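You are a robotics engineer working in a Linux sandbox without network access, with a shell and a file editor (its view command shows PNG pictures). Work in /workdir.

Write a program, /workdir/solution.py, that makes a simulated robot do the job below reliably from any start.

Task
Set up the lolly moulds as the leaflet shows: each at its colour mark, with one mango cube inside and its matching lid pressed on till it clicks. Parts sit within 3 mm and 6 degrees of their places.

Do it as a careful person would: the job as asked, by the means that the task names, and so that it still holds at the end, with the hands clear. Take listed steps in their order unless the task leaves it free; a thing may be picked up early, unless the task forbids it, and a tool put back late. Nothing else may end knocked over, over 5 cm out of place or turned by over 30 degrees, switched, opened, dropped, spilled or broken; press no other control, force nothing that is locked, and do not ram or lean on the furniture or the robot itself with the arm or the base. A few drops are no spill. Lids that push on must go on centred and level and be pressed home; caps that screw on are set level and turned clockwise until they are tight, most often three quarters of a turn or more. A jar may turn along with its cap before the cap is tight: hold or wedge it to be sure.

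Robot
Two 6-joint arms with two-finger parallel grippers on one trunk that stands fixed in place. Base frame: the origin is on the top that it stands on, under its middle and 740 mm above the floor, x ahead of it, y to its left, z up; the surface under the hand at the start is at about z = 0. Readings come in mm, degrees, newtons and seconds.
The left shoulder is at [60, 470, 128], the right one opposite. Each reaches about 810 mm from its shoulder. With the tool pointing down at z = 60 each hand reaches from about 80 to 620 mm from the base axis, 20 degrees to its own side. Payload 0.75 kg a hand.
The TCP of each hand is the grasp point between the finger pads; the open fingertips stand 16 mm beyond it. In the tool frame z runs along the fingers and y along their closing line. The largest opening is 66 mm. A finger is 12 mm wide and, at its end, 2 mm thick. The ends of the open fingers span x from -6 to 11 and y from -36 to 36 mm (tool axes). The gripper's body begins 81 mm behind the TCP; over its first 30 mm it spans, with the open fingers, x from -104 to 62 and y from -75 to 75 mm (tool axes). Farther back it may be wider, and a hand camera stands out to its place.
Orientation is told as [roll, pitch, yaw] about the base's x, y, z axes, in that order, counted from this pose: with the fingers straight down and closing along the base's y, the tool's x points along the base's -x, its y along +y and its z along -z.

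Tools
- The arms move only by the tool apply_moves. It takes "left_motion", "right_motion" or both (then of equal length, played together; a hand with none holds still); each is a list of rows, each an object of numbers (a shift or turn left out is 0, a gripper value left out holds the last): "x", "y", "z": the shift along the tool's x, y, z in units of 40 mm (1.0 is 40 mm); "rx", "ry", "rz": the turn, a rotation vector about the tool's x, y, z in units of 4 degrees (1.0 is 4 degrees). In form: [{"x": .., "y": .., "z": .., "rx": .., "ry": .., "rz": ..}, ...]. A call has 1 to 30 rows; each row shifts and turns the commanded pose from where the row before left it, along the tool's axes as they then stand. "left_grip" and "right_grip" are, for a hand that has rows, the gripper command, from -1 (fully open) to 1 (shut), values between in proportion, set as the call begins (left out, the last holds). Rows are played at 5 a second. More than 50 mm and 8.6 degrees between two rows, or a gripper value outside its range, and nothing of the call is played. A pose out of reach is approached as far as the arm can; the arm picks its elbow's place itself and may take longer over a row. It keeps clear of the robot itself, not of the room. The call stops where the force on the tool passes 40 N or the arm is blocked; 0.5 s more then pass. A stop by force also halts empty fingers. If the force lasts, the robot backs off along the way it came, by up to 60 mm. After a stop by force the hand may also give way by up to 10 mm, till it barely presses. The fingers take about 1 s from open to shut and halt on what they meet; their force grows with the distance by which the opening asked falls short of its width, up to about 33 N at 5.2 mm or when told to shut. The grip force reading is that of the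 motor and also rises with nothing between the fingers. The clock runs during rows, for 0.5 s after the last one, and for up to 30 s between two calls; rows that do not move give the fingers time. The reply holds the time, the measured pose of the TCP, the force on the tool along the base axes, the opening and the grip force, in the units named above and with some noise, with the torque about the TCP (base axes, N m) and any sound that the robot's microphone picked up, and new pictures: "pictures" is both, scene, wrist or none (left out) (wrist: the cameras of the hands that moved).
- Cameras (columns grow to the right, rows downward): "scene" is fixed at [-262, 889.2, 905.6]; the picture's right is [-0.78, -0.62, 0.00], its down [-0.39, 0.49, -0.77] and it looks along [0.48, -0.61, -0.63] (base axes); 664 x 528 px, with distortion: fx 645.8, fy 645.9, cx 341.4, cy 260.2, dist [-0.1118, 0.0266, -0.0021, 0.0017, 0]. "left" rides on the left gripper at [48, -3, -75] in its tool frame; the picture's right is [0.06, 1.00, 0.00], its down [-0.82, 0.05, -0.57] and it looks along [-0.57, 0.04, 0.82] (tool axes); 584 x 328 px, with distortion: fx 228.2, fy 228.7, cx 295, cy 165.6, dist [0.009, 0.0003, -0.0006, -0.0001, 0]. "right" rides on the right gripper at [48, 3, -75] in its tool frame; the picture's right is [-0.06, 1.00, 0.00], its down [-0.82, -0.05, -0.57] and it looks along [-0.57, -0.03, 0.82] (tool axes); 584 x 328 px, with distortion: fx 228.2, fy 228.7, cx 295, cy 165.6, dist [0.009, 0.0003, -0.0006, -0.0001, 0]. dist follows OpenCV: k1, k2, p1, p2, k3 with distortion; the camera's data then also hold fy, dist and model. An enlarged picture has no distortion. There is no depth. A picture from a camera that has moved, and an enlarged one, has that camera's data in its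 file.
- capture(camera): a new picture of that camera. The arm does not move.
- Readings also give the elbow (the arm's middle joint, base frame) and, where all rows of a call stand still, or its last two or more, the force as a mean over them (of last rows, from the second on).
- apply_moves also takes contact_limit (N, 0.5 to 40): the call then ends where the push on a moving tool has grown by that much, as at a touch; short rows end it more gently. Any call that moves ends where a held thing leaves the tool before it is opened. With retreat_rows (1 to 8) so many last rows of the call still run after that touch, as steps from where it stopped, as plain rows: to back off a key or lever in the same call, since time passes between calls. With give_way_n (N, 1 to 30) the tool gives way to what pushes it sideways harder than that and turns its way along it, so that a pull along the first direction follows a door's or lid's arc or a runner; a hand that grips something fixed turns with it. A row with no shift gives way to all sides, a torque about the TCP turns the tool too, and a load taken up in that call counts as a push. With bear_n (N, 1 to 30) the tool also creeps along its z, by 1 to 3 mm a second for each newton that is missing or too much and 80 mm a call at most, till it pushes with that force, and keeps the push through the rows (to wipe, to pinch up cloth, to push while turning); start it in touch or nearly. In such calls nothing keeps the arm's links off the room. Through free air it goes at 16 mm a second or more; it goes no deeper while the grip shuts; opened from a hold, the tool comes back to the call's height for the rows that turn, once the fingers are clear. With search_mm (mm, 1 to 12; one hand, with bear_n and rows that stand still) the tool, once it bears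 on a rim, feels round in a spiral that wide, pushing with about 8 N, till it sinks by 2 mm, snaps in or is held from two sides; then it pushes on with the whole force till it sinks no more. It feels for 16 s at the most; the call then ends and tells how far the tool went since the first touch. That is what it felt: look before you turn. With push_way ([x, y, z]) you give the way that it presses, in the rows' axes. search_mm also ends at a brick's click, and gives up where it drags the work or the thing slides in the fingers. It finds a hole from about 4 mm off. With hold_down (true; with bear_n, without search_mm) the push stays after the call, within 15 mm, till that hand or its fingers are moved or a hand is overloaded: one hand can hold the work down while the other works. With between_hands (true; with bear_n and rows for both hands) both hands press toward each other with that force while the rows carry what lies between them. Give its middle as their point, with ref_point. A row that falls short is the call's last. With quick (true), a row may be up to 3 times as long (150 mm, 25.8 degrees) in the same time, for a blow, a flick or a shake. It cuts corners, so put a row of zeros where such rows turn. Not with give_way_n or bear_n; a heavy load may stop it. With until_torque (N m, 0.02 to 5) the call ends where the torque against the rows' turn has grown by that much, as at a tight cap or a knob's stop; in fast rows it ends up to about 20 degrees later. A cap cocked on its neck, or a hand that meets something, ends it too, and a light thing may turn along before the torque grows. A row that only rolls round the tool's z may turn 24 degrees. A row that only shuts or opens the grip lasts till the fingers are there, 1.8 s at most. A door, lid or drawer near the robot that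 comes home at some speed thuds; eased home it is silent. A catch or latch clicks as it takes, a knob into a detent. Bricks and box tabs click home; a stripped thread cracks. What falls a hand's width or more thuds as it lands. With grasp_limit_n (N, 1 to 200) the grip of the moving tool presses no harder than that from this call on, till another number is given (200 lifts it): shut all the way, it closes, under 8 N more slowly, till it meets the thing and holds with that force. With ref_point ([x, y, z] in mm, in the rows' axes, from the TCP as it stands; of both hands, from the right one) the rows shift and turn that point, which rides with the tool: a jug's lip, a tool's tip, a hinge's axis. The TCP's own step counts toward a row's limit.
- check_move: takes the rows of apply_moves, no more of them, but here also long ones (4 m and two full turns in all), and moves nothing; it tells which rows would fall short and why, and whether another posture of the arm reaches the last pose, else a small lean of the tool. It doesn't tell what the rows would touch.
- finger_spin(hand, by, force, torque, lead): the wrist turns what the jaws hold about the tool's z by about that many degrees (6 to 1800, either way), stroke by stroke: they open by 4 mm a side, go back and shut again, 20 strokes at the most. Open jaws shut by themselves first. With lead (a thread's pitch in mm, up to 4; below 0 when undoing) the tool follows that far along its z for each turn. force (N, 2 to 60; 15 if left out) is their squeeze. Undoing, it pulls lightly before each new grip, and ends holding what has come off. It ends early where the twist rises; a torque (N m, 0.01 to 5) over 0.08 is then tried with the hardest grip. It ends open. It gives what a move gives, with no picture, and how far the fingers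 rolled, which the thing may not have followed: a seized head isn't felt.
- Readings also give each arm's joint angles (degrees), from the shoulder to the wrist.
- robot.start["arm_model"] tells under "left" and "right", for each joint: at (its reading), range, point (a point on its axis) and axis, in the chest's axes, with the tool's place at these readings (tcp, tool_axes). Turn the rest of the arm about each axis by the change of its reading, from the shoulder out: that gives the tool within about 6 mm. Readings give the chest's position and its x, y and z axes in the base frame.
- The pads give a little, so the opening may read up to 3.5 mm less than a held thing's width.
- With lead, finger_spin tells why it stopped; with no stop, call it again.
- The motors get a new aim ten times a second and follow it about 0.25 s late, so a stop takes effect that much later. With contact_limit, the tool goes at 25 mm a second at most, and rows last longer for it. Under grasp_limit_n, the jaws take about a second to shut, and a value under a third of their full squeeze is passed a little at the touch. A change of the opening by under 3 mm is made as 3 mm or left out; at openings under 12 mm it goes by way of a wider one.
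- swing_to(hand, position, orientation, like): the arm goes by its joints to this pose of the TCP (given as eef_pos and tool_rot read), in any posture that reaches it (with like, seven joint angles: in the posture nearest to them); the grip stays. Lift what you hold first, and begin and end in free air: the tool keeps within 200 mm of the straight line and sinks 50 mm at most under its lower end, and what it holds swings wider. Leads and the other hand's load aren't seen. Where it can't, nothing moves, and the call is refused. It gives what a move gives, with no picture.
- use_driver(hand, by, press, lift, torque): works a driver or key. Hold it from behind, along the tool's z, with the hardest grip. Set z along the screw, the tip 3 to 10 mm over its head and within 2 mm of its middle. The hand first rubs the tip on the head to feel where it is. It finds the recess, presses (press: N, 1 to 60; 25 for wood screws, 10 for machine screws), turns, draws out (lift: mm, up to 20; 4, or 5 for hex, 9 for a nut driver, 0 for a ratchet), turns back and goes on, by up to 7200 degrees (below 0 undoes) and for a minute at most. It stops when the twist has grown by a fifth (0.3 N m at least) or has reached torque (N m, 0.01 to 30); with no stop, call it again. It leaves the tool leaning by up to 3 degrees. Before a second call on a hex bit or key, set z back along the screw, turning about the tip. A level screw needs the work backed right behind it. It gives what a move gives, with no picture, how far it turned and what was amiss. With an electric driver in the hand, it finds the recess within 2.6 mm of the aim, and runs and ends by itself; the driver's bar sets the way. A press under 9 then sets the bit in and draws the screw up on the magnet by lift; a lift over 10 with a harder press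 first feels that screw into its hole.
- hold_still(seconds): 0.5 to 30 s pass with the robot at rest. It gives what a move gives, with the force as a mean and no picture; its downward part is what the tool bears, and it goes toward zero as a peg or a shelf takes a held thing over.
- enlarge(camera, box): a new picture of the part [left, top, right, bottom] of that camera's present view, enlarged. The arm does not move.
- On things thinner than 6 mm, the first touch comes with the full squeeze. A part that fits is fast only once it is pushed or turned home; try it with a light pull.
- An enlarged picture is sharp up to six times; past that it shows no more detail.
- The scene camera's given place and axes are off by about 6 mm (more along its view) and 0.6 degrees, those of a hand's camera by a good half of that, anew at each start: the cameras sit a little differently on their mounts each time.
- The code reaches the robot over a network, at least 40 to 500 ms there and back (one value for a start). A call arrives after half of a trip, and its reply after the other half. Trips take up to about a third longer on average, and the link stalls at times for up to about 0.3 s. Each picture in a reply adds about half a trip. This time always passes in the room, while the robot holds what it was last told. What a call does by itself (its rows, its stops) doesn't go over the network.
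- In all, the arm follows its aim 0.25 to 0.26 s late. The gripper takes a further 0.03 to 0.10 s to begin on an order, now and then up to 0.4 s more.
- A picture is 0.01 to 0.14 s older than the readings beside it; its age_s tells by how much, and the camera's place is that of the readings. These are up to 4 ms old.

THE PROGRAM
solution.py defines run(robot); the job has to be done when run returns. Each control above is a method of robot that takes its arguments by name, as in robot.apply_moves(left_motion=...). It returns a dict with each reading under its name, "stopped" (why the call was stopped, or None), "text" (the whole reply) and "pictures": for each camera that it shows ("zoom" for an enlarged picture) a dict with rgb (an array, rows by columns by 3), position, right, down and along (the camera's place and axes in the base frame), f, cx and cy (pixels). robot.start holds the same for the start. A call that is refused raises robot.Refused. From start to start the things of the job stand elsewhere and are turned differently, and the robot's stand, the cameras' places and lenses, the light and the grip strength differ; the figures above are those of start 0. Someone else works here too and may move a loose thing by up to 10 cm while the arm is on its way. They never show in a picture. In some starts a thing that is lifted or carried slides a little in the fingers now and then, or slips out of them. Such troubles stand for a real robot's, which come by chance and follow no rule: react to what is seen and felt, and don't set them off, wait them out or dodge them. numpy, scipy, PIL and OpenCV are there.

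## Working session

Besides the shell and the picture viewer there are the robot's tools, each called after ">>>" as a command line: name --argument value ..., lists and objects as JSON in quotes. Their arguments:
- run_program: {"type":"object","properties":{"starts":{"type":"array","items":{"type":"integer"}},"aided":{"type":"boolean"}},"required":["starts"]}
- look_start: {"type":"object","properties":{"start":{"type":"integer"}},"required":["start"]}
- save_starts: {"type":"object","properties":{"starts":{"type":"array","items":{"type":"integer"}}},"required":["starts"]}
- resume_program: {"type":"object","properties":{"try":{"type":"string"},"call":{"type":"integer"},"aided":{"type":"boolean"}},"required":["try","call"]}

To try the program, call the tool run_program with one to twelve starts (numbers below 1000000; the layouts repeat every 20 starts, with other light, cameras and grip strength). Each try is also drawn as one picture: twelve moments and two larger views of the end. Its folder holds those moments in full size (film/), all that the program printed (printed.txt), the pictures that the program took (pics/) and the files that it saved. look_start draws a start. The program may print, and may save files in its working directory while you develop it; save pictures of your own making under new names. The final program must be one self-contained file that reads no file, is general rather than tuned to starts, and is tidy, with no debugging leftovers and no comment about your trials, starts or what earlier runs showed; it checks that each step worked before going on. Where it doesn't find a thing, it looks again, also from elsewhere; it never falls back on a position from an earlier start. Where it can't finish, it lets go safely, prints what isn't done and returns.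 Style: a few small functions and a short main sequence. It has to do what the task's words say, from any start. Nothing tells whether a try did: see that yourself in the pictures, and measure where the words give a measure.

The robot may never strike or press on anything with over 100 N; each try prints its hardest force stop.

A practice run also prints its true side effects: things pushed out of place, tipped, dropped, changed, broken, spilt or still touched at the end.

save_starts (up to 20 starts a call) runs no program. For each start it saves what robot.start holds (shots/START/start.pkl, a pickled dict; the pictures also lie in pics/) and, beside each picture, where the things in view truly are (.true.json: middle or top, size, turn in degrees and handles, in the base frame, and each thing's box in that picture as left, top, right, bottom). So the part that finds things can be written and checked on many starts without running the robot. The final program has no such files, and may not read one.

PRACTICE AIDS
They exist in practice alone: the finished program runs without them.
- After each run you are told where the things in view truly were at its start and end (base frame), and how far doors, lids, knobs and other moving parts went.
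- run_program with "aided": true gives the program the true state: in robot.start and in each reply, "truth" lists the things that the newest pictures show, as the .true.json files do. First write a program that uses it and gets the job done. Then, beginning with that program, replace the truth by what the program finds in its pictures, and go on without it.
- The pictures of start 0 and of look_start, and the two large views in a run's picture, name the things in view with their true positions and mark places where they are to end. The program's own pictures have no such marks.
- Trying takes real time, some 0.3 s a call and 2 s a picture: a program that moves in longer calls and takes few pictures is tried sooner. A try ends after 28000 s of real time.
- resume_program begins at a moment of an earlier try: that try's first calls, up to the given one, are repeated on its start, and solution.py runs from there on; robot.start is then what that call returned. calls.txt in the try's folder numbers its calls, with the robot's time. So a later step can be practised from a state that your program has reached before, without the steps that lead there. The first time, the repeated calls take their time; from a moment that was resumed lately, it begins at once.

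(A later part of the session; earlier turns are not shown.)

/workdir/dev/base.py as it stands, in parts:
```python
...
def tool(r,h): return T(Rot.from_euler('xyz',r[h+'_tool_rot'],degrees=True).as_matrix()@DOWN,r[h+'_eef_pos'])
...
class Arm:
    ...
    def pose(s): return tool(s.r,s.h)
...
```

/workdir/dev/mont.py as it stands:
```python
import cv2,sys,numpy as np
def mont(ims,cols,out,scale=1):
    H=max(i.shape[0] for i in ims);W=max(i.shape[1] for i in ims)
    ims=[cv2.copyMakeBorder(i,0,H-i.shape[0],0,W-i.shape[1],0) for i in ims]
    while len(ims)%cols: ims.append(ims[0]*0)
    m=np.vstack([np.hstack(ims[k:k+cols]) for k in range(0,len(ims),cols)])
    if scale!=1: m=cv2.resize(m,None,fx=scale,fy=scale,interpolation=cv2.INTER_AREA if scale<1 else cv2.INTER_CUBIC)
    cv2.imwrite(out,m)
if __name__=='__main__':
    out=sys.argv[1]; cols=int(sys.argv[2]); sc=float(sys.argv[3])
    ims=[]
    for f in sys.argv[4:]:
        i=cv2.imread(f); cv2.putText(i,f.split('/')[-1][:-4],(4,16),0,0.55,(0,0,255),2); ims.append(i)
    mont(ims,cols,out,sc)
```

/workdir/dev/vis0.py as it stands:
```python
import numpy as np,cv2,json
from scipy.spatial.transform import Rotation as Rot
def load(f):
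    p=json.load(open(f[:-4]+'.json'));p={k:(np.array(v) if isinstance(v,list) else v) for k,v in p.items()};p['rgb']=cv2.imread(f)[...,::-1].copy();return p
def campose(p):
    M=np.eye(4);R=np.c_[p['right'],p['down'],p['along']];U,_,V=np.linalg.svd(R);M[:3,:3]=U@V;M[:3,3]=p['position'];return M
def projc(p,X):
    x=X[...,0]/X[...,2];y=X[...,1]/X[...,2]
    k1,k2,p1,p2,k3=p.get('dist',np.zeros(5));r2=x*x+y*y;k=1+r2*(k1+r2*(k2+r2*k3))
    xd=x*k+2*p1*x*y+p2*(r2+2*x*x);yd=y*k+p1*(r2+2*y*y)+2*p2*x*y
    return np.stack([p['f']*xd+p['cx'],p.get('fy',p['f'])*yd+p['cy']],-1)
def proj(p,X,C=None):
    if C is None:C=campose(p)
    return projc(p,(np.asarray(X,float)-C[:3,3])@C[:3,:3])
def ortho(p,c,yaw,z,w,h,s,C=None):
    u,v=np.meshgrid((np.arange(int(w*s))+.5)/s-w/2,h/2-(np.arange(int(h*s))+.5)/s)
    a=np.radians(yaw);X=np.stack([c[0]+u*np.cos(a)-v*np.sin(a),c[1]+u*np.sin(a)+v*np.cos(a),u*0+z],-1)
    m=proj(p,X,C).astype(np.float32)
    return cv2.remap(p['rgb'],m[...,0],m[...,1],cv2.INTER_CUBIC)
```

View /tmp/z.png

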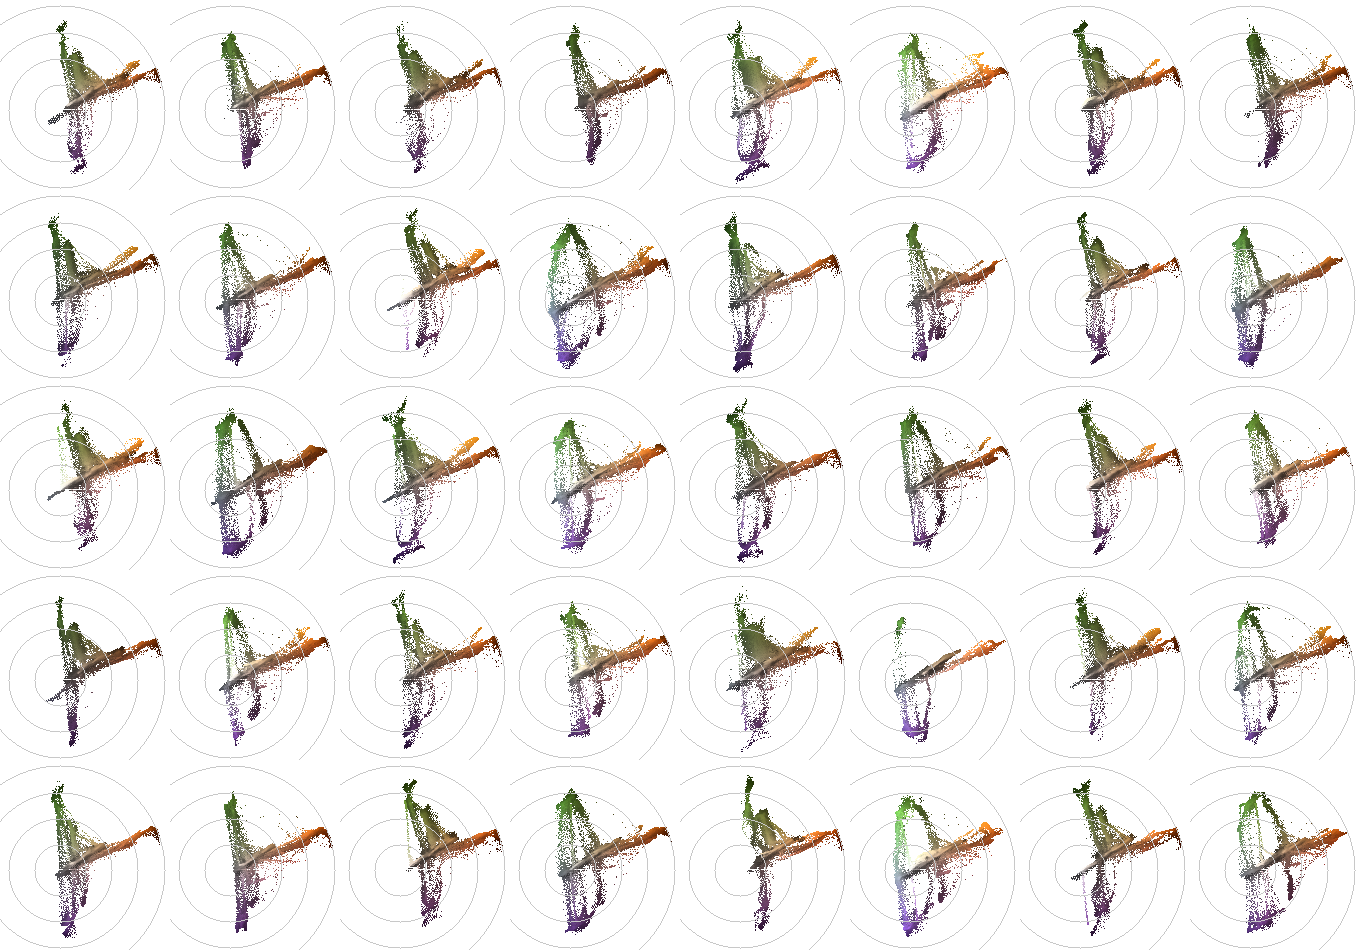

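```bash
cd /workdir; cat > dev/vis.py <<'E'
import numpy as np,cv2
from scipy.spatial.transform import Rotation as Rot
def T(R=np.eye(3),p=(0,0,0)):
    M=np.eye(4);M[:3,:3]=R;M[:3,3]=p;return M
def rz(a): return Rot.from_euler('z',a,degrees=True).as_matrix()
def apply(M,X): return np.asarray(X,float)@M[:3,:3].T+M[:3,3]
def ring(r,z,x=0,y=0,n=40):
    a=np.arange(n)*2*np.pi/n
    return np.c_[x+r*np.cos(a),y+r*np.sin(a),np.full(n,z)]
def rect(a,b,z,x=0,y=0):
    return np.array([[x+i*a,y+j*b,z] for i in(-1,1) for j in(-1,1)],float)
CH={'green':(-.75,1,-.5),'purple':(.3,-1.3,1),'orange':(1,-1,-.5),'mango':(.5,0,-1),'dark':(-.33,-.33,-.33),'white':(0,0,1)}
class Thing:
    def __init__(s,kind,pose,colour=None,free=(0,)*6):
        s.kind,s.pose,s.colour,s.free=kind,pose,colour,np.array(free,float)
    def parts(s):
        c=s.colour
        if s.kind=='stand':
            P=[(np.r_[rect(112,70,0),rect(112,70,52)],None),(rect(112,70,52),'white')]
            for x,c in zip((-70,0,70),('green','orange','purple')):
                for y in(-1,1):
                    P+=[(ring(21.4,52,x,35*y),'dark'),(rect(16,4,52,x,64*y),c)]
            return P
        if s.kind=='mould':
            return [(np.r_[ring(19,0),ring(22,76)],c),(np.r_[ring(24,76),ring(24,82)],c),(ring(20,82),'dark')]
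class View:
    def __init__(s,p):
        s.p=p;s.img=p['rgb'].astype(np.float32)
        U,_,V=np.linalg.svd(np.c_[p['right'],p['down'],p['along']]);s.pose=T(U@V,p['position']);s.read=s.pose.copy()
        s.soft=cv2.GaussianBlur(s.img,(0,0),.7)
        s.mask=cv2.dilate((cv2.GaussianBlur(s.img,(0,0),1).max(2)<62).astype(np.uint8),np.ones((5,5)))
        s.mask[:100]=0
    def px(s,X):
        X=(X-s.pose[:3,3])@s.pose[:3,:3];p=s.p
        z=np.maximum(X[...,2],5);x=X[...,0]/z;y=X[...,1]/z
        k1,k2,p1,p2,_=p.get('dist',np.zeros(5));r2=np.minimum(x*x+y*y,3);k=1+r2*(k1+r2*k2)
        return np.stack([p['f']*(x*k+2*p1*x*y+p2*(r2+2*x*x))+p['cx'],p.get('fy',p['f'])*(y*k+p1*(r2+2*y*y)+2*p2*x*y)+p['cy']],-1)
    def sample(s,img,u):
        u=u.astype(np.float32);return cv2.remap(img,u[...,0],u[...,1],cv2.INTER_LINEAR,borderMode=cv2.BORDER_REPLICATE)
    def outline(s,things,gap=3):
        H,W=s.img.shape[:2];ids=np.zeros((H,W),np.int32);out=[];chan=[None]
        for k,t in enumerate(things):
            for P,c in t.parts():
                X=apply(t.pose,P);u=s.px(X);h=cv2.convexHull(u.astype(np.float32),returnPoints=False)[:,0]
                chan.append(c);cv2.fillConvexPoly(ids,np.round(u[h]*16).astype(np.int32),len(chan)-1,shift=4)
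                if c is None or len(h)<3: continue
                h=np.r_[h,h[0]];d=np.diff(u[h],axis=0);L=np.r_[0,np.cumsum(np.linalg.norm(d,axis=1))]
                a=np.arange(gap/2,L[-1],gap);i=np.searchsorted(L,a)-1;f=((a-L[i])/(L[i+1]-L[i]))[:,None]
                Y=X[h[i]]*(1-f)+X[h[i+1]]*f;n=np.c_[d[i,1],-d[i,0]];n/=np.linalg.norm(n,axis=1)[:,None]
                out.append((Y,n,np.full(len(a),k),np.full(len(a),len(chan)-1)))
        X,n,own,pid=map(np.concatenate,zip(*out));u=s.px(X)
        ok=(u>4).all(1)&(u<(W-5,H-5)).all(1);X,n,own,pid,u=X[ok],n[ok],own[ok],pid[ok],u[ok]
        at=lambda im,d:im[tuple(np.round(u+d*n).astype(int).T[::-1])]
        chan=np.array(chan,object);o=at(ids,2)
        ok=(at(ids,-1.5)==pid)&(o<pid)&(chan[o]!=chan[pid])&(at(s.mask,0)==0)
        return X[ok],n[ok],own[ok],pid[ok],np.array([CH[c] for c in chan[pid[ok]]],np.float32)
    def shift(s,things,R=50):
        X,n,own,pid,w=s.outline(things,6);u=s.px(X)
        g=np.stack([cv2.Sobel(cv2.GaussianBlur(s.img,(0,0),2),cv2.CV_32F,1-i,i) for i in(0,1)],-1)/8
        d=np.stack(np.meshgrid(*[np.arange(-R,R+1,2.)]*2),-1).reshape(-1,2)
        U=u[:,None]+d
        r=-sum((s.sample(np.ascontiguousarray(g[...,i]),U)*w[:,None]).sum(2)*n[:,i,None] for i in(0,1))
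        b=d[np.argmax(np.clip(r,-3,6).sum(0))]/s.p['f']
        s.pose=s.pose@T(Rot.from_rotvec([b[1],-b[0],0]).as_matrix())
    def fit(s,things,free=(10,10,10,.06,.06,.06),ranges=(10,8,5,4,3,2,2)):
        sig=np.r_[free,np.concatenate([t.free for t in things])];act=sig>0;tot=np.zeros(len(sig))
        for R in ranges:
            X,n,own,pid,w=s.outline(things);u=s.px(X);d=np.arange(-R-1,R+1.1,.5)
            prof=(s.sample(s.soft,u[:,None]+d[:,None]*n[:,None])*w[:,None]).sum(2)
            g=prof[:,:-2]-prof[:,2:];d=d[1:-1]
            i=np.argmax(g[:,1:-1]*np.exp(-.5*(d[1:-1]/R)**2),1)+1;k=np.arange(len(i))
            for _ in range(2): i=np.clip(i+(g[k,i+1]>g[k,i])-(g[k,i-1]>g[k,i])*1,1,len(d)-2)
            a,b,c=g[k,i-1],g[k,i],g[k,i+1]
            r=d[i]+.25*np.clip((a-c)/np.minimum(a-2*b+c,-1e-3),-1,1)
            q=np.clip((b-2)/8,0,1)*((b>=a)&(b>=c))
            G=np.stack([((s.px(X+.1*e)-u)*n).sum(1)*10 for e in np.eye(3)],1)
            J=np.zeros((len(X),len(sig)));J[:,:6]=-np.c_[G,np.cross(X-s.pose[:3,3],G)]
            for j,t in enumerate(things):
                m=own==j;J[m,6*j+6:6*j+12]=np.c_[G[m],np.cross(X[m]-t.pose[:3,3],G[m])]
            J=J[:,act];x=np.zeros(act.sum())
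            for it in range(6):
                W=q/(1+((r-J@x)/max(.4,R/2/(1+it)))**2)
                A=J.T@(W[:,None]*J)+np.diag(sig[act]**-2.)
                x=np.linalg.solve(A,J.T@(W*r)-tot[act]/sig[act]**2)
            step=np.zeros(len(sig));step[act]=x;tot+=step
            for o,v in zip([s]+things,step.reshape(-1,6)):
                o.pose=T(Rot.from_rotvec(v[3:]).as_matrix()@o.pose[:3,:3],o.pose[:3,3]+v[:3])
        s.res=r-J@x;s.q=q;s.u=u;s.n=n;s.pid=pid;s.r=r;s.own=own;s.cov=np.linalg.inv(A)
        return np.mean((np.abs(s.res)<1)&(q>.3))
    def draw(s,k=2):
        im=cv2.resize(s.p['rgb'][...,::-1],None,fx=k,fy=k,interpolation=cv2.INTER_CUBIC)
        for u,r,q in zip(s.u,s.res,s.q):
            cv2.circle(im,tuple(np.round((u+.5)*k-.5).astype(int)),1,(255,255,0) if abs(r)<1 and q>.3 else (0,0,255),-1)
        return im
E
cat > dev/kin.py <<'E'
import numpy as np
from scipy.spatial.transform import Rotation as Rot
from scipy.optimize import least_squares
def fk(m,q):
    M=np.eye(4)
    for a,p,d in zip(np.array(m['axis']),np.array(m['point']),np.radians(np.array(q)-m['at'])):
        if not a.any(): continue
        R=Rot.from_rotvec(a/np.linalg.norm(a)*d).as_matrix();S=np.eye(4);S[:3,:3]=R;S[:3,3]=p-R@p;M=M@S
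    E=np.eye(4);E[:3,:3]=np.array(m['tool_axes']).T;E[:3,3]=m['tcp'];M=M@E;M[2,3]+=128;return M
def diff(A,B): return np.r_[A[:3,3]-B[:3,3],np.degrees(Rot.from_matrix(A[:3,:3]@B[:3,:3].T).as_rotvec())]
def ik(m,M,q0):
    f=lambda d:np.r_[diff(fk(m,np.array(q0)+np.insert(d,2,0)),M)*[1,1,1,5,5,5],d*1e-3]
    return least_squares(f,np.zeros(6)).x
E
cat > dev/a1.py <<'E'
import sys,pickle;sys.path.insert(0,'dev')
from vis import *;from kin import *;from base import tool;from mont import mont
np.set_printoptions(precision=1,suppress=True,linewidth=200)
for run in sys.argv[1:]:
    D=pickle.load(open(f'runs/{run}/log.pkl','rb'));st=D['truth'][0];ims=[];out=[]
    for e in D['log']:
        S=Thing('stand',T(rz(st['yaw']),st['centre'][:2]+[0]));h=e['h']
        v=View(e['pic']);v.shift([S]);g=v.fit([S]);Tr=tool(e['r'],h)
        Tt=v.pose@np.linalg.inv(v.read)@Tr;q=e['r'][h+'_joint angles'];m=D['model'][h]
        dq=ik(m,Tt,q)-ik(m,Tr,q)
        print(f"{e['tag']:4s}{g:.2f} rms{np.median(abs(v.res))*1.48:.2f}",'d',diff(Tt,Tr),'dq',dq,'q',np.delete(q,2).round())
        ims.append(v.draw(1));out.append(dict(tag=e['tag'],Tt=Tt,Tr=Tr,q=q,g=g,cov=v.cov))
    pickle.dump((out,m),open(f'/tmp/{run}.pkl','wb'))
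    mont(ims[::3][:9],3,'/tmp/z.png',.75)
E
python3 dev/a1.py 004_start7 004_start4
```

```text
a0  0.95 rms0.26 d [ 2.7 -8.8 -1.6 -0.1  2.8  0.3] dq [-1.8 -0.   0.4  2.2  1.3 -1.9] q [57. 25. 60.  0. 95. -0.]
a1  0.94 rms0.27 d [ 2.7 -8.2 -1.6 -0.2  2.8 -0. ] dq [-1.7  0.2 -0.   2.2  1.6 -1.9] q [57. 26. 71.  0. 83.  0.]
v1  0.96 rms0.25 d [ 3.  -8.3 -1.6 -0.2  2.9 -0.1] dq [-1.8  0.3 -0.1  2.2  1.6 -2. ] q [57. 26. 71. -0. 83.  1.]
v-1 0.95 rms0.22 d [ 2.8 -8.3 -1.6 -0.2  2.9 -0.1] dq [-1.8  0.2 -0.   2.2  1.6 -1.9] q [57. 26. 72. -0. 83.  0.]
u1  0.95 rms0.28 d [ 3.2 -8.2 -1.2 -0.2  2.9 -0.1] dq [-1.8  0.3 -0.2  2.2  1.7 -2. ] q [57. 27. 71. -0. 83.  0.]
u-1 0.96 rms0.23 d [ 2.8 -8.5 -1.4 -0.2  2.9 -0.1] dq [-1.8  0.2  0.   2.3  1.6 -2. ] q [57. 25. 72. -0. 83.  0.]
z1  0.96 rms0.24 d [ 2.8 -8.5 -1.7 -0.2  2.8 -0. ] dq [-1.8  0.2  0.1  2.2  1.5 -2. ] q [57. 25. 71. -0. 83.  0.]
z-1 0.96 rms0.28 d [ 2.8 -8.4 -1.6 -0.2  2.9 -0.1] dq [-1.8  0.2 -0.   2.2  1.6 -2. ] q [57. 26. 72. -0. 83.  0.]
a2  0.99 rms0.19 d [ 2.7 -8.2 -1.5 -0.2  2.8 -0.3] dq [-2.   0.3 -0.   2.2  1.6 -2.2] q [57. 14. 89.  0. 78. -0.]
a3  0.94 rms0.26 d [ 3.2 -8.5 -1.4 -0.3  2.8  0.3] dq [-1.6  0.3 -0.3  2.1  1.8 -1.6] q [57. 41. 44. -0. 95.  0.]
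a4  0.97 rms0.23 d [ 3.6 -9.5 -1.5 -0.7  2.7 -0.1] dq [-1.8 -0.2  0.7  2.2  1.3 -1.9] q [66. 27. 69. -0. 84.  0.]
a5  0.97 rms0.22 d [ 2.2 -7.2 -1.6  0.3  2.8 -0. ] dq [-1.7  0.6 -0.5  2.3  1.7 -1.9] q [47. 27. 69.  0. 84. -0.]
a6  0.95 rms0.19 d [ 4.6 -7.8 -4.1 -0.4  2.6 -0.5] dq [-2.1  0.5 -0.2  3.1  1.5 -2.8] q [ 57.   6. 104.  -1.  50.   1.]
a7  0.93 rms0.36 d [ 7.8 -7.4 -5.6 -0.4  2.4 -0.8] dq [-2.8  0.7 -0.3  7.2  1.4 -7.2] q [ 57.  -9. 129.   0.  20.  -0.]
b0  0.99 rms0.24 d [ 1.4 -7.7 -0.6 -0.1  2.9  0.3] dq [-1.5  0.1 -0.   2.3  1.7 -1.7] q [56. 32. 56.  0. 92. 80.]
b1  0.99 rms0.19 d [ 1.2 -6.8 -1.  -0.1  2.3  0.6] dq [-1.2 -0.1  0.3  1.9  1.2 -1.4] q [ 57.  42.  38.   0. 100. 160.]
b2  0.97 rms0.28 d [ 2.9 -5.5 -3.  -0.2  2.4 -0.3] dq [-1.5  0.5 -0.4  2.5  1.5 -1.7] q [ 57.  17.  82.   0.  60. 160.]
b3  0.99 rms0.24 d [ 5.9 -5.7 -4.6 -0.2  2.2 -0.7] dq [-1.7  0.5 -0.3  3.9  1.3 -3.1] q [ 57.   6. 105.   0.  29. 160.]
b4  0.97 rms0.27 d [ 3.7 -5.2 -3.5 -0.2  2.3 -0.2] dq [-1.3  0.5 -0.6  2.6  1.6 -1.6] q [ 57.  26.  71.  -0.  53. 160.]
b5  0.93 rms0.30 d [ 4.4 -5.2 -3.8 -0.   2.1 -0.1] dq [-1.3  0.4 -0.5  2.7  1.3 -1.7] q [ 57.  34.  61.   0.  49. 160.]
b0  0.97 rms0.26 d [ 1.5 -7.5 -1.  -0.1  2.9  0.2] dq [-1.5  0.1 -0.   2.3  1.6 -1.7] q [57. 33. 55.  0. 92. 80.]
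c0  0.98 rms0.20 d [ 3.2 -6.9 -1.6 -0.5  2.5  0.2] dq [-1.5  0.6 -0.7  1.8  1.9 -1.6] q [ 57.  32.  56.  -0.  92. -80.]
c1  0.99 rms0.24 d [ 2.2 -5.8 -1.3 -0.3  2.3  0.5] dq [-1.2  0.6 -0.8  1.8  1.8 -1.3] q [  57.   41.   39.    0.   99. -160.]
c3  0.98 rms0.23 d [ 6.4 -5.4 -4.3 -0.3  2.  -0.8] dq [-1.6  0.6 -0.5  3.4  1.4 -2.6] q [  57.    6.  105.   -0.   29. -160.]
c0  0.98 rms0.21 d [ 3.4 -6.6 -1.3 -0.5  2.5  0.2] dq [-1.4  0.7 -1.   1.8  2.1 -1.6] q [ 57.  33.  55.   0.  92. -80.]
a0  0.93 rms0.29 d [ 2.9 -8.8 -1.8 -0.1  2.8  0.3] dq [-1.8  0.   0.4  2.2  1.3 -1.9] q [57. 25. 60.  0. 95.  0.]
g   0.95 rms0.29 d [ 2.8 -8.7 -1.9 -0.1  2.8  0.3] dq [-1.8  0.   0.4  2.2  1.3 -1.9] q [57. 25. 60.  0. 95.  0.]
g   0.92 rms0.30 d [ 2.5 -8.6 -1.9 -0.1  2.8  0.3] dq [-1.7 -0.   0.4  2.2  1.3 -1.8] q [57. 25. 60.  0. 95.  0.]
g   0.91 rms0.32 d [ 2.4 -8.7 -1.5 -0.1  2.7  0.3] dq [-1.7 -0.   0.4  2.2  1.3 -1.8] q [57. 25. 60.  0. 95.  0.]
g   0.95 rms0.29 d [ 2.5 -8.8 -1.6 -0.1  2.7  0.3] dq [-1.8 -0.1  0.4  2.2  1.3 -1.9] q [57. 25. 60.  0. 95.  0.]
g   0.94 rms0.29 d [ 2.5 -8.6 -1.4 -0.2  2.8  0.3] dq [-1.7  0.   0.3  2.2  1.5 -1.8] q [57. 25. 60.  0. 95.  0.]
a0  0.91 rms0.32 d [-3.   0.2  7.1  1.8  1.7 -2.2] dq [-0.8 -0.6 -0.4  2.4  0.6  1.6] q [52. 21. 67.  0. 92. -0.]
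a1  0.90 rms0.33 d [-3.2  0.3  6.9  1.6  1.5 -2.6] dq [-0.6 -0.8  0.   2.2  0.4  1.7] q [52. 22. 77.  0. 81. -0.]
v1  0.89 rms0.32 d [-3.3  0.2  6.9  1.7  1.5 -2.6] dq [-0.6 -0.9  0.1  2.3  0.3  1.6] q [52. 22. 77.  0. 81. -0.]
v-1 0.89 rms0.34 d [-3.3  0.1  6.8  1.7  1.5 -2.6] dq [-0.6 -0.9  0.2  2.3  0.3  1.6] q [52. 22. 77.  0. 81. -1.]
u1  0.89 rms0.31 d [-3.2  0.4  7.1  1.7  1.5 -2.6] dq [-0.6 -0.9  0.1  2.3  0.3  1.6] q [52. 24. 77.  0. 82. -0.]
u-1 0.90 rms0.33 d [-3.4  0.2  7.   1.7  1.5 -2.6] dq [-0.6 -0.9  0.1  2.2  0.4  1.7] q [53. 22. 78.  0. 81. -0.]
z1  0.88 rms0.31 d [-3.2  0.4  6.9  1.7  1.5 -2.6] dq [-0.6 -0.9  0.1  2.3  0.4  1.6] q [53. 22. 77.  0. 81. -0.]
z-1 0.88 rms0.35 d [-3.3  0.1  6.8  1.7  1.5 -2.7] dq [-0.6 -1.   0.2  2.2  0.3  1.7] q [53. 22. 78.  0. 81. -0.]
a2  0.92 rms0.33 d [-3.2 -0.2  7.   1.8  1.6 -2.7] dq [-0.8 -1.   0.1  2.4  0.5  1.4] q [52. 10. 94.  0. 76.  0.]
a3  0.90 rms0.32 d [-2.8  0.1  7.2  1.7  1.6 -2.3] dq [-0.6 -0.9  0.1  2.3  0.3  1.7] q [52. 36. 54.  0. 91. -0.]
a4  0.90 rms0.35 d [-3.6 -0.4  7.2  1.3  1.8 -2.6] dq [-0.6 -0.9  0.   2.3  0.5  1.8] q [62. 23. 75.  0. 82. -0.]
a5  0.33 rms2.15 d [-3.7  6.1 -2.2  4.8  0.1 -0.1] dq [-0.7 -1.9  3.5  3.7 -4.8 -1.3] q [43. 22. 76.  0. 82. -0.]
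a6  0.95 rms0.31 d [-3.2 -2.8  5.8  2.3  1.9 -2.9] dq [-0.8 -1.5  0.8  2.7  0.   1.2] q [ 53.   2. 109.  -0.  48.   0.]
a7  0.90 rms0.35 d [-2.2 -5.1  3.8  2.6  2.2 -2.9] dq [-0.9 -1.6  1.1  3.7 -0.1  0.2] q [ 52. -13. 133.  -1.  20.   1.]
b0  0.92 rms0.29 d [-3.4  4.6  6.9  1.7  1.5 -2.4] dq [-0.3 -0.1 -1.2  2.2  0.7  2.1] q [53. 28. 64.  0. 89. 80.]
b1  0.97 rms0.23 d [ 0.9  4.7  6.9  2.   1.4 -2.3] dq [-0.6  0.6 -2.4  2.3  1.   1.8] q [ 52.  36.  50.   0.  94. 160.]
b2  0.97 rms0.27 d [ 0.4  2.1  8.3  2.4  2.  -2.6] dq [-0.8 -0.4 -0.9  2.6  0.5  1.5] q [ 53.  13.  88.  -0.  58. 160.]
b3  0.90 rms0.29 d [ 1.1 -1.7  8.7  2.7  2.4 -2.6] dq [-0.9 -0.9 -0.2  3.3  0.5  0.7] q [ 53.   3. 109.  -0.  28. 160.]
b4  0.97 rms0.27 d [-0.   0.4  8.7  2.7  2.  -2.4] dq [-0.6 -0.7 -0.2  2.5  0.   1.5] q [ 52.  22.  78.   0.  50. 160.]
b5  0.97 rms0.27 d [ 0.  -0.4  8.9  2.7  2.1 -2.2] dq [-0.6 -0.9  0.1  2.4 -0.2  1.5] q [ 52.  30.  69.   0.  46. 160.]
b0  0.92 rms0.26 d [-3.2  4.6  7.2  1.7  1.5 -2.4] dq [-0.3 -0.  -1.3  2.2  0.8  2.2] q [52. 27. 64.  0. 89. 80.]
c0  0.94 rms0.23 d [ 0.7 -0.1  6.9  1.7  1.4 -2.3] dq [-0.9 -0.4 -0.7  2.1  0.6  1.3] q [ 53.  27.  64.  -0.  89. -80.]
c1  1.00 rms0.27 d [ 2.   3.2  7.1  2.   1.2 -2.1] dq [-0.8  0.4 -2.1  2.2  0.8  1.6] q [  53.   35.   51.    0.   94. -160.]
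c3  0.94 rms0.29 d [ 2.  -3.1  8.4  2.7  2.2 -2.7] dq [-1.1 -1.   0.   3.3  0.3  0.5] q [  52.    3.  109.    0.   28. -161.]
c0  0.94 rms0.22 d [ 0.9 -0.2  7.1  1.7  1.4 -2.3] dq [-1.  -0.4 -0.7  2.1  0.6  1.3] q [ 53.  27.  64.   0.  89. -80.]
a0  0.91 rms0.36 d [-2.8  0.1  7.3  1.8  1.7 -2.2] dq [-0.8 -0.6 -0.4  2.4  0.6  1.5] q [53. 20. 67. -0. 92.  0.]
g   0.91 rms0.33 d [-2.7  0.1  7.1  1.8  1.7 -2.2] dq [-0.8 -0.6 -0.4  2.5  0.6  1.5] q [53. 20. 67. -0. 92.  0.]
g   0.91 rms0.33 d [-3.1  0.2  7.1  1.8  1.7 -2.2] dq [-0.7 -0.7 -0.3  2.4  0.5  1.6] q [53. 20. 67. -0. 92.  0.]
g   0.88 rms0.37 d [-3.4  0.4  7.2  1.7  1.6 -2.2] dq [-0.6 -0.7 -0.4  2.3  0.6  1.7] q [53. 20. 67. -0. 92.  0.]
g   0.89 rms0.40 d [-3.3  0.5  7.2  1.7  1.6 -2.2] dq [-0.6 -0.6 -0.4  2.3  0.7  1.7] q [53. 20. 67. -0. 92.  0.]
g   0.93 rms0.35 d [-3.1  0.7  7.2  1.6  1.6 -2.2] dq [-0.6 -0.5 -0.6  2.3  0.8  1.7] q [53. 20. 67. -0. 92.  0.]
```

View /tmp/z.png

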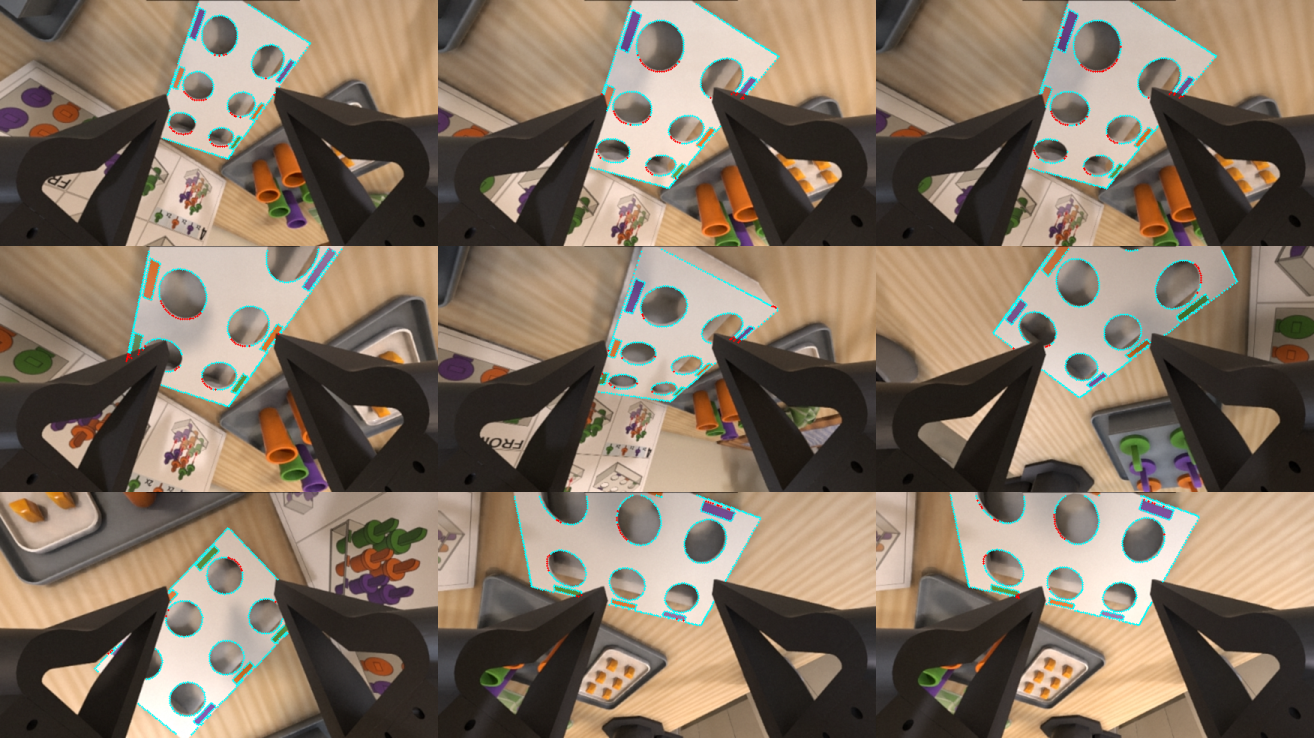

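```bash
cd /workdir; cat > dev/a2.py <<'E'
import sys,pickle;sys.path.insert(0,'dev')
from kin import *
np.set_printoptions(precision=2,suppress=True,linewidth=200)
def E(v):
    M=np.eye(4);M[:3,:3]=Rot.from_rotvec(np.radians(v[3:])).as_matrix();M[:3,3]=v[:3];return M
for run in sys.argv[1:]:
    out,m=pickle.load(open(f'/tmp/{run}.pkl','rb'));out=[o for o in out if o['g']>.8 and o['tag'][0] in 'abc']
    print(run,'fk vs read',np.abs([diff(fk(m,o['q']),o['Tr']) for o in out]).max(0))
    for name,sig in dict(off=[2]*6+[0]*3+[3,3,3,.4,.4,.4]+[.4,.4,0,0,0,.4],sag=[2]*6+[2]*3+[3,3,3,.4,.4,.4]+[.4,.4,0,0,0,.4],base=[2]*6+[0]*3+[3,3,3,.4,.4,.4]+[5,5,5,1,1,1],all=[2]*6+[2]*3+[3,3,3,.4,.4,.4]+[5,5,5,1,1,1]).items():
        sig=np.array(sig,float)
        def res(x):
            x=x*sig;r=[]
            for o in out:
                q=np.array(o['q']);a2=np.radians(q[1]+11.3);a3=a2+np.radians(q[3]-11.3);a4=a3+np.radians(q[5])
                d=x[:6].copy();d[1]+=x[6]*(np.sin(a2)+.6*np.sin(a3)+.1*np.sin(a4));d[2]+=x[7]*(np.sin(a3)+.2*np.sin(a4));d[4]+=x[8]*np.sin(a4)
                C=E([*o['Tr'][:2,3]*0+[370,-40],0,0,0,0])
                P=C@E(x[15:21])@np.linalg.inv(C)@fk(m,q+np.insert(d,2,0))@np.linalg.inv(fk(m,q))@o['Tr']@E(x[9:15])
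                r.append(diff(o['Tt'],P))
            return np.array(r)
        s=least_squares(lambda x:np.r_[(res(x)/[.3,.3,.3,.1,.1,.1]).ravel(),x],np.zeros(21))
        x=s.x*sig;print(name,'rms',np.sqrt((res(s.x)**2).mean(0)),'\n   off',x[:6],'sag',x[6:9],'cam',x[9:15],'base',x[15:])
E
python3 dev/a2.py 004_start7 004_start4
```

```text
004_start7 fk vs read [0.45 0.31 0.72 0.11 0.1  0.11]
off rms [0.21 0.24 0.26 0.1  0.08 0.03] 
   off [-1.41 -0.09 -0.06  2.06  1.74 -0.35] sag [ 0. -0.  0.] cam [ 0.66 -1.15  2.72 -0.15  0.16 -0.02] base [0.94 1.13 0.   0.   0.   1.16]
sag rms [0.22 0.26 0.21 0.08 0.08 0.03] 
   off [-1.4   0.41 -0.29  2.07  1.71 -0.34] sag [-0.23  0.09 -0.3 ] cam [ 0.7  -1.14  1.61 -0.15  0.12 -0.02] base [0.58 0.6  0.   0.   0.   1.17]
base rms [0.17 0.21 0.21 0.09 0.08 0.03] 
   off [-1.03 -0.05  0.02  1.95  1.8  -0.33] sag [-0. -0.  0.] cam [ 0.64 -1.12  2.74 -0.15  0.16 -0.02] base [ 3.79  0.39  0.98  0.22 -0.    0.81]
all rms [0.16 0.22 0.21 0.08 0.08 0.03] 
   off [-1.03 -0.06  0.17  1.95  1.87 -0.33] sag [ 0.02 -0.16 -0.16] cam [ 0.63 -1.13  2.1  -0.15  0.14 -0.02] base [ 3.93  0.61  0.31  0.24 -0.02  0.81]
004_start4 fk vs read [0.55 0.42 0.82 0.08 0.12 0.14]
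off rms [0.22 0.29 0.2  0.11 0.09 0.05] 
   off [-0.61 -0.19  0.17  2.24 -0.61  2.03] sag [0. 0. 0.] cam [ 3.04  0.5  -6.15 -0.04  0.15  0.06] base [-0.04 -0.14  0.    0.    0.    0.42]
sag rms [0.21 0.29 0.21 0.09 0.09 0.05] 
   off [-0.6  -0.06  0.01  2.24 -0.64  2.03] sag [-0.07  0.18 -0.28] cam [ 3.04  0.49 -6.72 -0.04  0.12  0.06] base [-0.06 -0.16  0.    0.    0.    0.42]
base rms [0.21 0.28 0.18 0.11 0.1  0.05] 
   off [-0.44 -0.04  0.1   2.13 -0.57  2.03] sag [-0. -0.  0.] cam [ 3.06  0.51 -6.32 -0.04  0.15  0.06] base [ 0.81 -0.51  0.85  0.17  0.02  0.24]
all rms [0.2  0.28 0.19 0.09 0.09 0.05] 
   off [-0.43  0.12 -0.    2.12 -0.55  2.03] sag [-0.07  0.07 -0.29] cam [ 3.07  0.51 -7.13 -0.04  0.11  0.07] base [ 0.76 -0.56  0.52  0.18  0.02  0.24]
```

```bash
cd /workdir; python3 - <<'E'
import pickle,cv2,sys,numpy as np
sys.path.insert(0,'dev')
from mont import mont
from vis import *;from base import tool
from vis0 import load,proj
ims=[]
for run,cam in(('004_start4',[3.04,.5,-6.15,-.04,.15,.06]),('004_start7',[.66,-1.15,2.72,-.15,.16,-.02])):
  L=pickle.load(open(f'runs/{run}/log.pkl','rb'))['log']
  for e in (L[-6],L[-4]):
    v=View(e['pic']);v.pose=T(Rot.from_rotvec(np.radians(cam[3:])).as_matrix(),cam[:3])@np.linalg.inv(tool(e['r'],'right'))@v.read
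    w=e['r']['right_width']/2;k=4
    im=cv2.resize((255*(e['pic']['rgb'][80:260,200:390,::-1]/255.)**.6).astype(np.uint8),None,fx=k,fy=k,interpolation=cv2.INTER_CUBIC)
    for y in(-w,w):
      for x in(-10,-5,0,5,10):
        for z,c in((16,(0,0,255)),(0,(0,255,0))):
          u=(v.px(np.array([x,y,z]))-[200,80]+.5)*k-.5;cv2.circle(im,tuple(u.round().astype(int)),3 if x==0 else 2,c,-1)
    ims.append(im)
mont(ims,2,'/tmp/z.png',.8)
# leaflet corners by triangulation over starts is not possible (stand differs); intersect the foot with the table
def ray(p,u):
    x=cv2.undistortPoints(np.array([[u]],float),np.array([[p['f'],0,p['cx']],[0,p['fy'],p['cy']],[0,0,1]]),p['dist'])[0,0]
    return p['position'],p['right']*x[0]+p['down']*x[1]+p['along']
def onz(p,u,z):
    o,d=ray(p,u);return o+d*(z-o[2])/d[2]
for s,foot,top in((1,[(238,163),(443,139)],[(207,13)]),(12,[(252,169),(443,141)],[(219,29)]),(16,[(533,327)],[(632,180),(451,80)]),(17,[(500,331)],[(613,223),(489,88)]),(5,[(514,310)],[(587,198),(437,93)]),(0,[(237,278)],[(166,146)]),(9,[(162,333)],[(31,204),(168,64)]),(4,[(372,166)],[(114,87),(322,15)]),(19,[(296,148)],[(52,135)])):
    p=load(f'shots/{s}/pics/000_scene.png')
    print(s,[onz(p,u,2).round() for u in foot],[[onz(p,u,z).round() for z in(220,260)] for u in top])
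E
```

```text
1 [array([559., 230.,   2.]), array([ 557., -194.,    2.])] [[array([753., 238., 220.]), array([715., 231., 260.])]]
12 [array([532., 234.,   2.]), array([ 515., -179.,    2.])] [[array([720., 234., 220.]), array([686., 230., 260.])]]
16 [array([ 534., -375.,    2.])] [[array([ 749., -348.,  220.]), array([ 687., -373.,  260.])], [array([747., 107., 220.]), array([685.,  49., 260.])]]
17 [array([ 559., -281.,    2.])] [[array([ 748., -242.,  220.]), array([ 708., -269.,  260.])], [array([733., 208., 220.]), array([694., 152., 260.])]]
5 [array([ 554., -316.,    2.])] [[array([ 732., -299.,  220.]), array([ 692., -313.,  260.])], [array([734., 131., 220.]), array([694.,  98., 260.])]]
0 [array([566., 210.,   2.])] [[array([806., 163., 220.]), array([743., 206., 260.])]]
9 [array([569., 175.,   2.])] [[array([756., 141., 220.]), array([710., 177., 260.])], [array([ 755., -314.,  220.]), array([ 709., -244.,  260.])]]
4 [array([ 545., -278.,    2.])] [[array([811., 119., 220.]), array([740., 139., 260.])], [array([ 797., -346.,  220.]), array([ 727., -294.,  260.])]]
19 [array([ 512., -245.,    2.])] [[array([715., 140., 220.]), array([663., 162., 260.])]]
```

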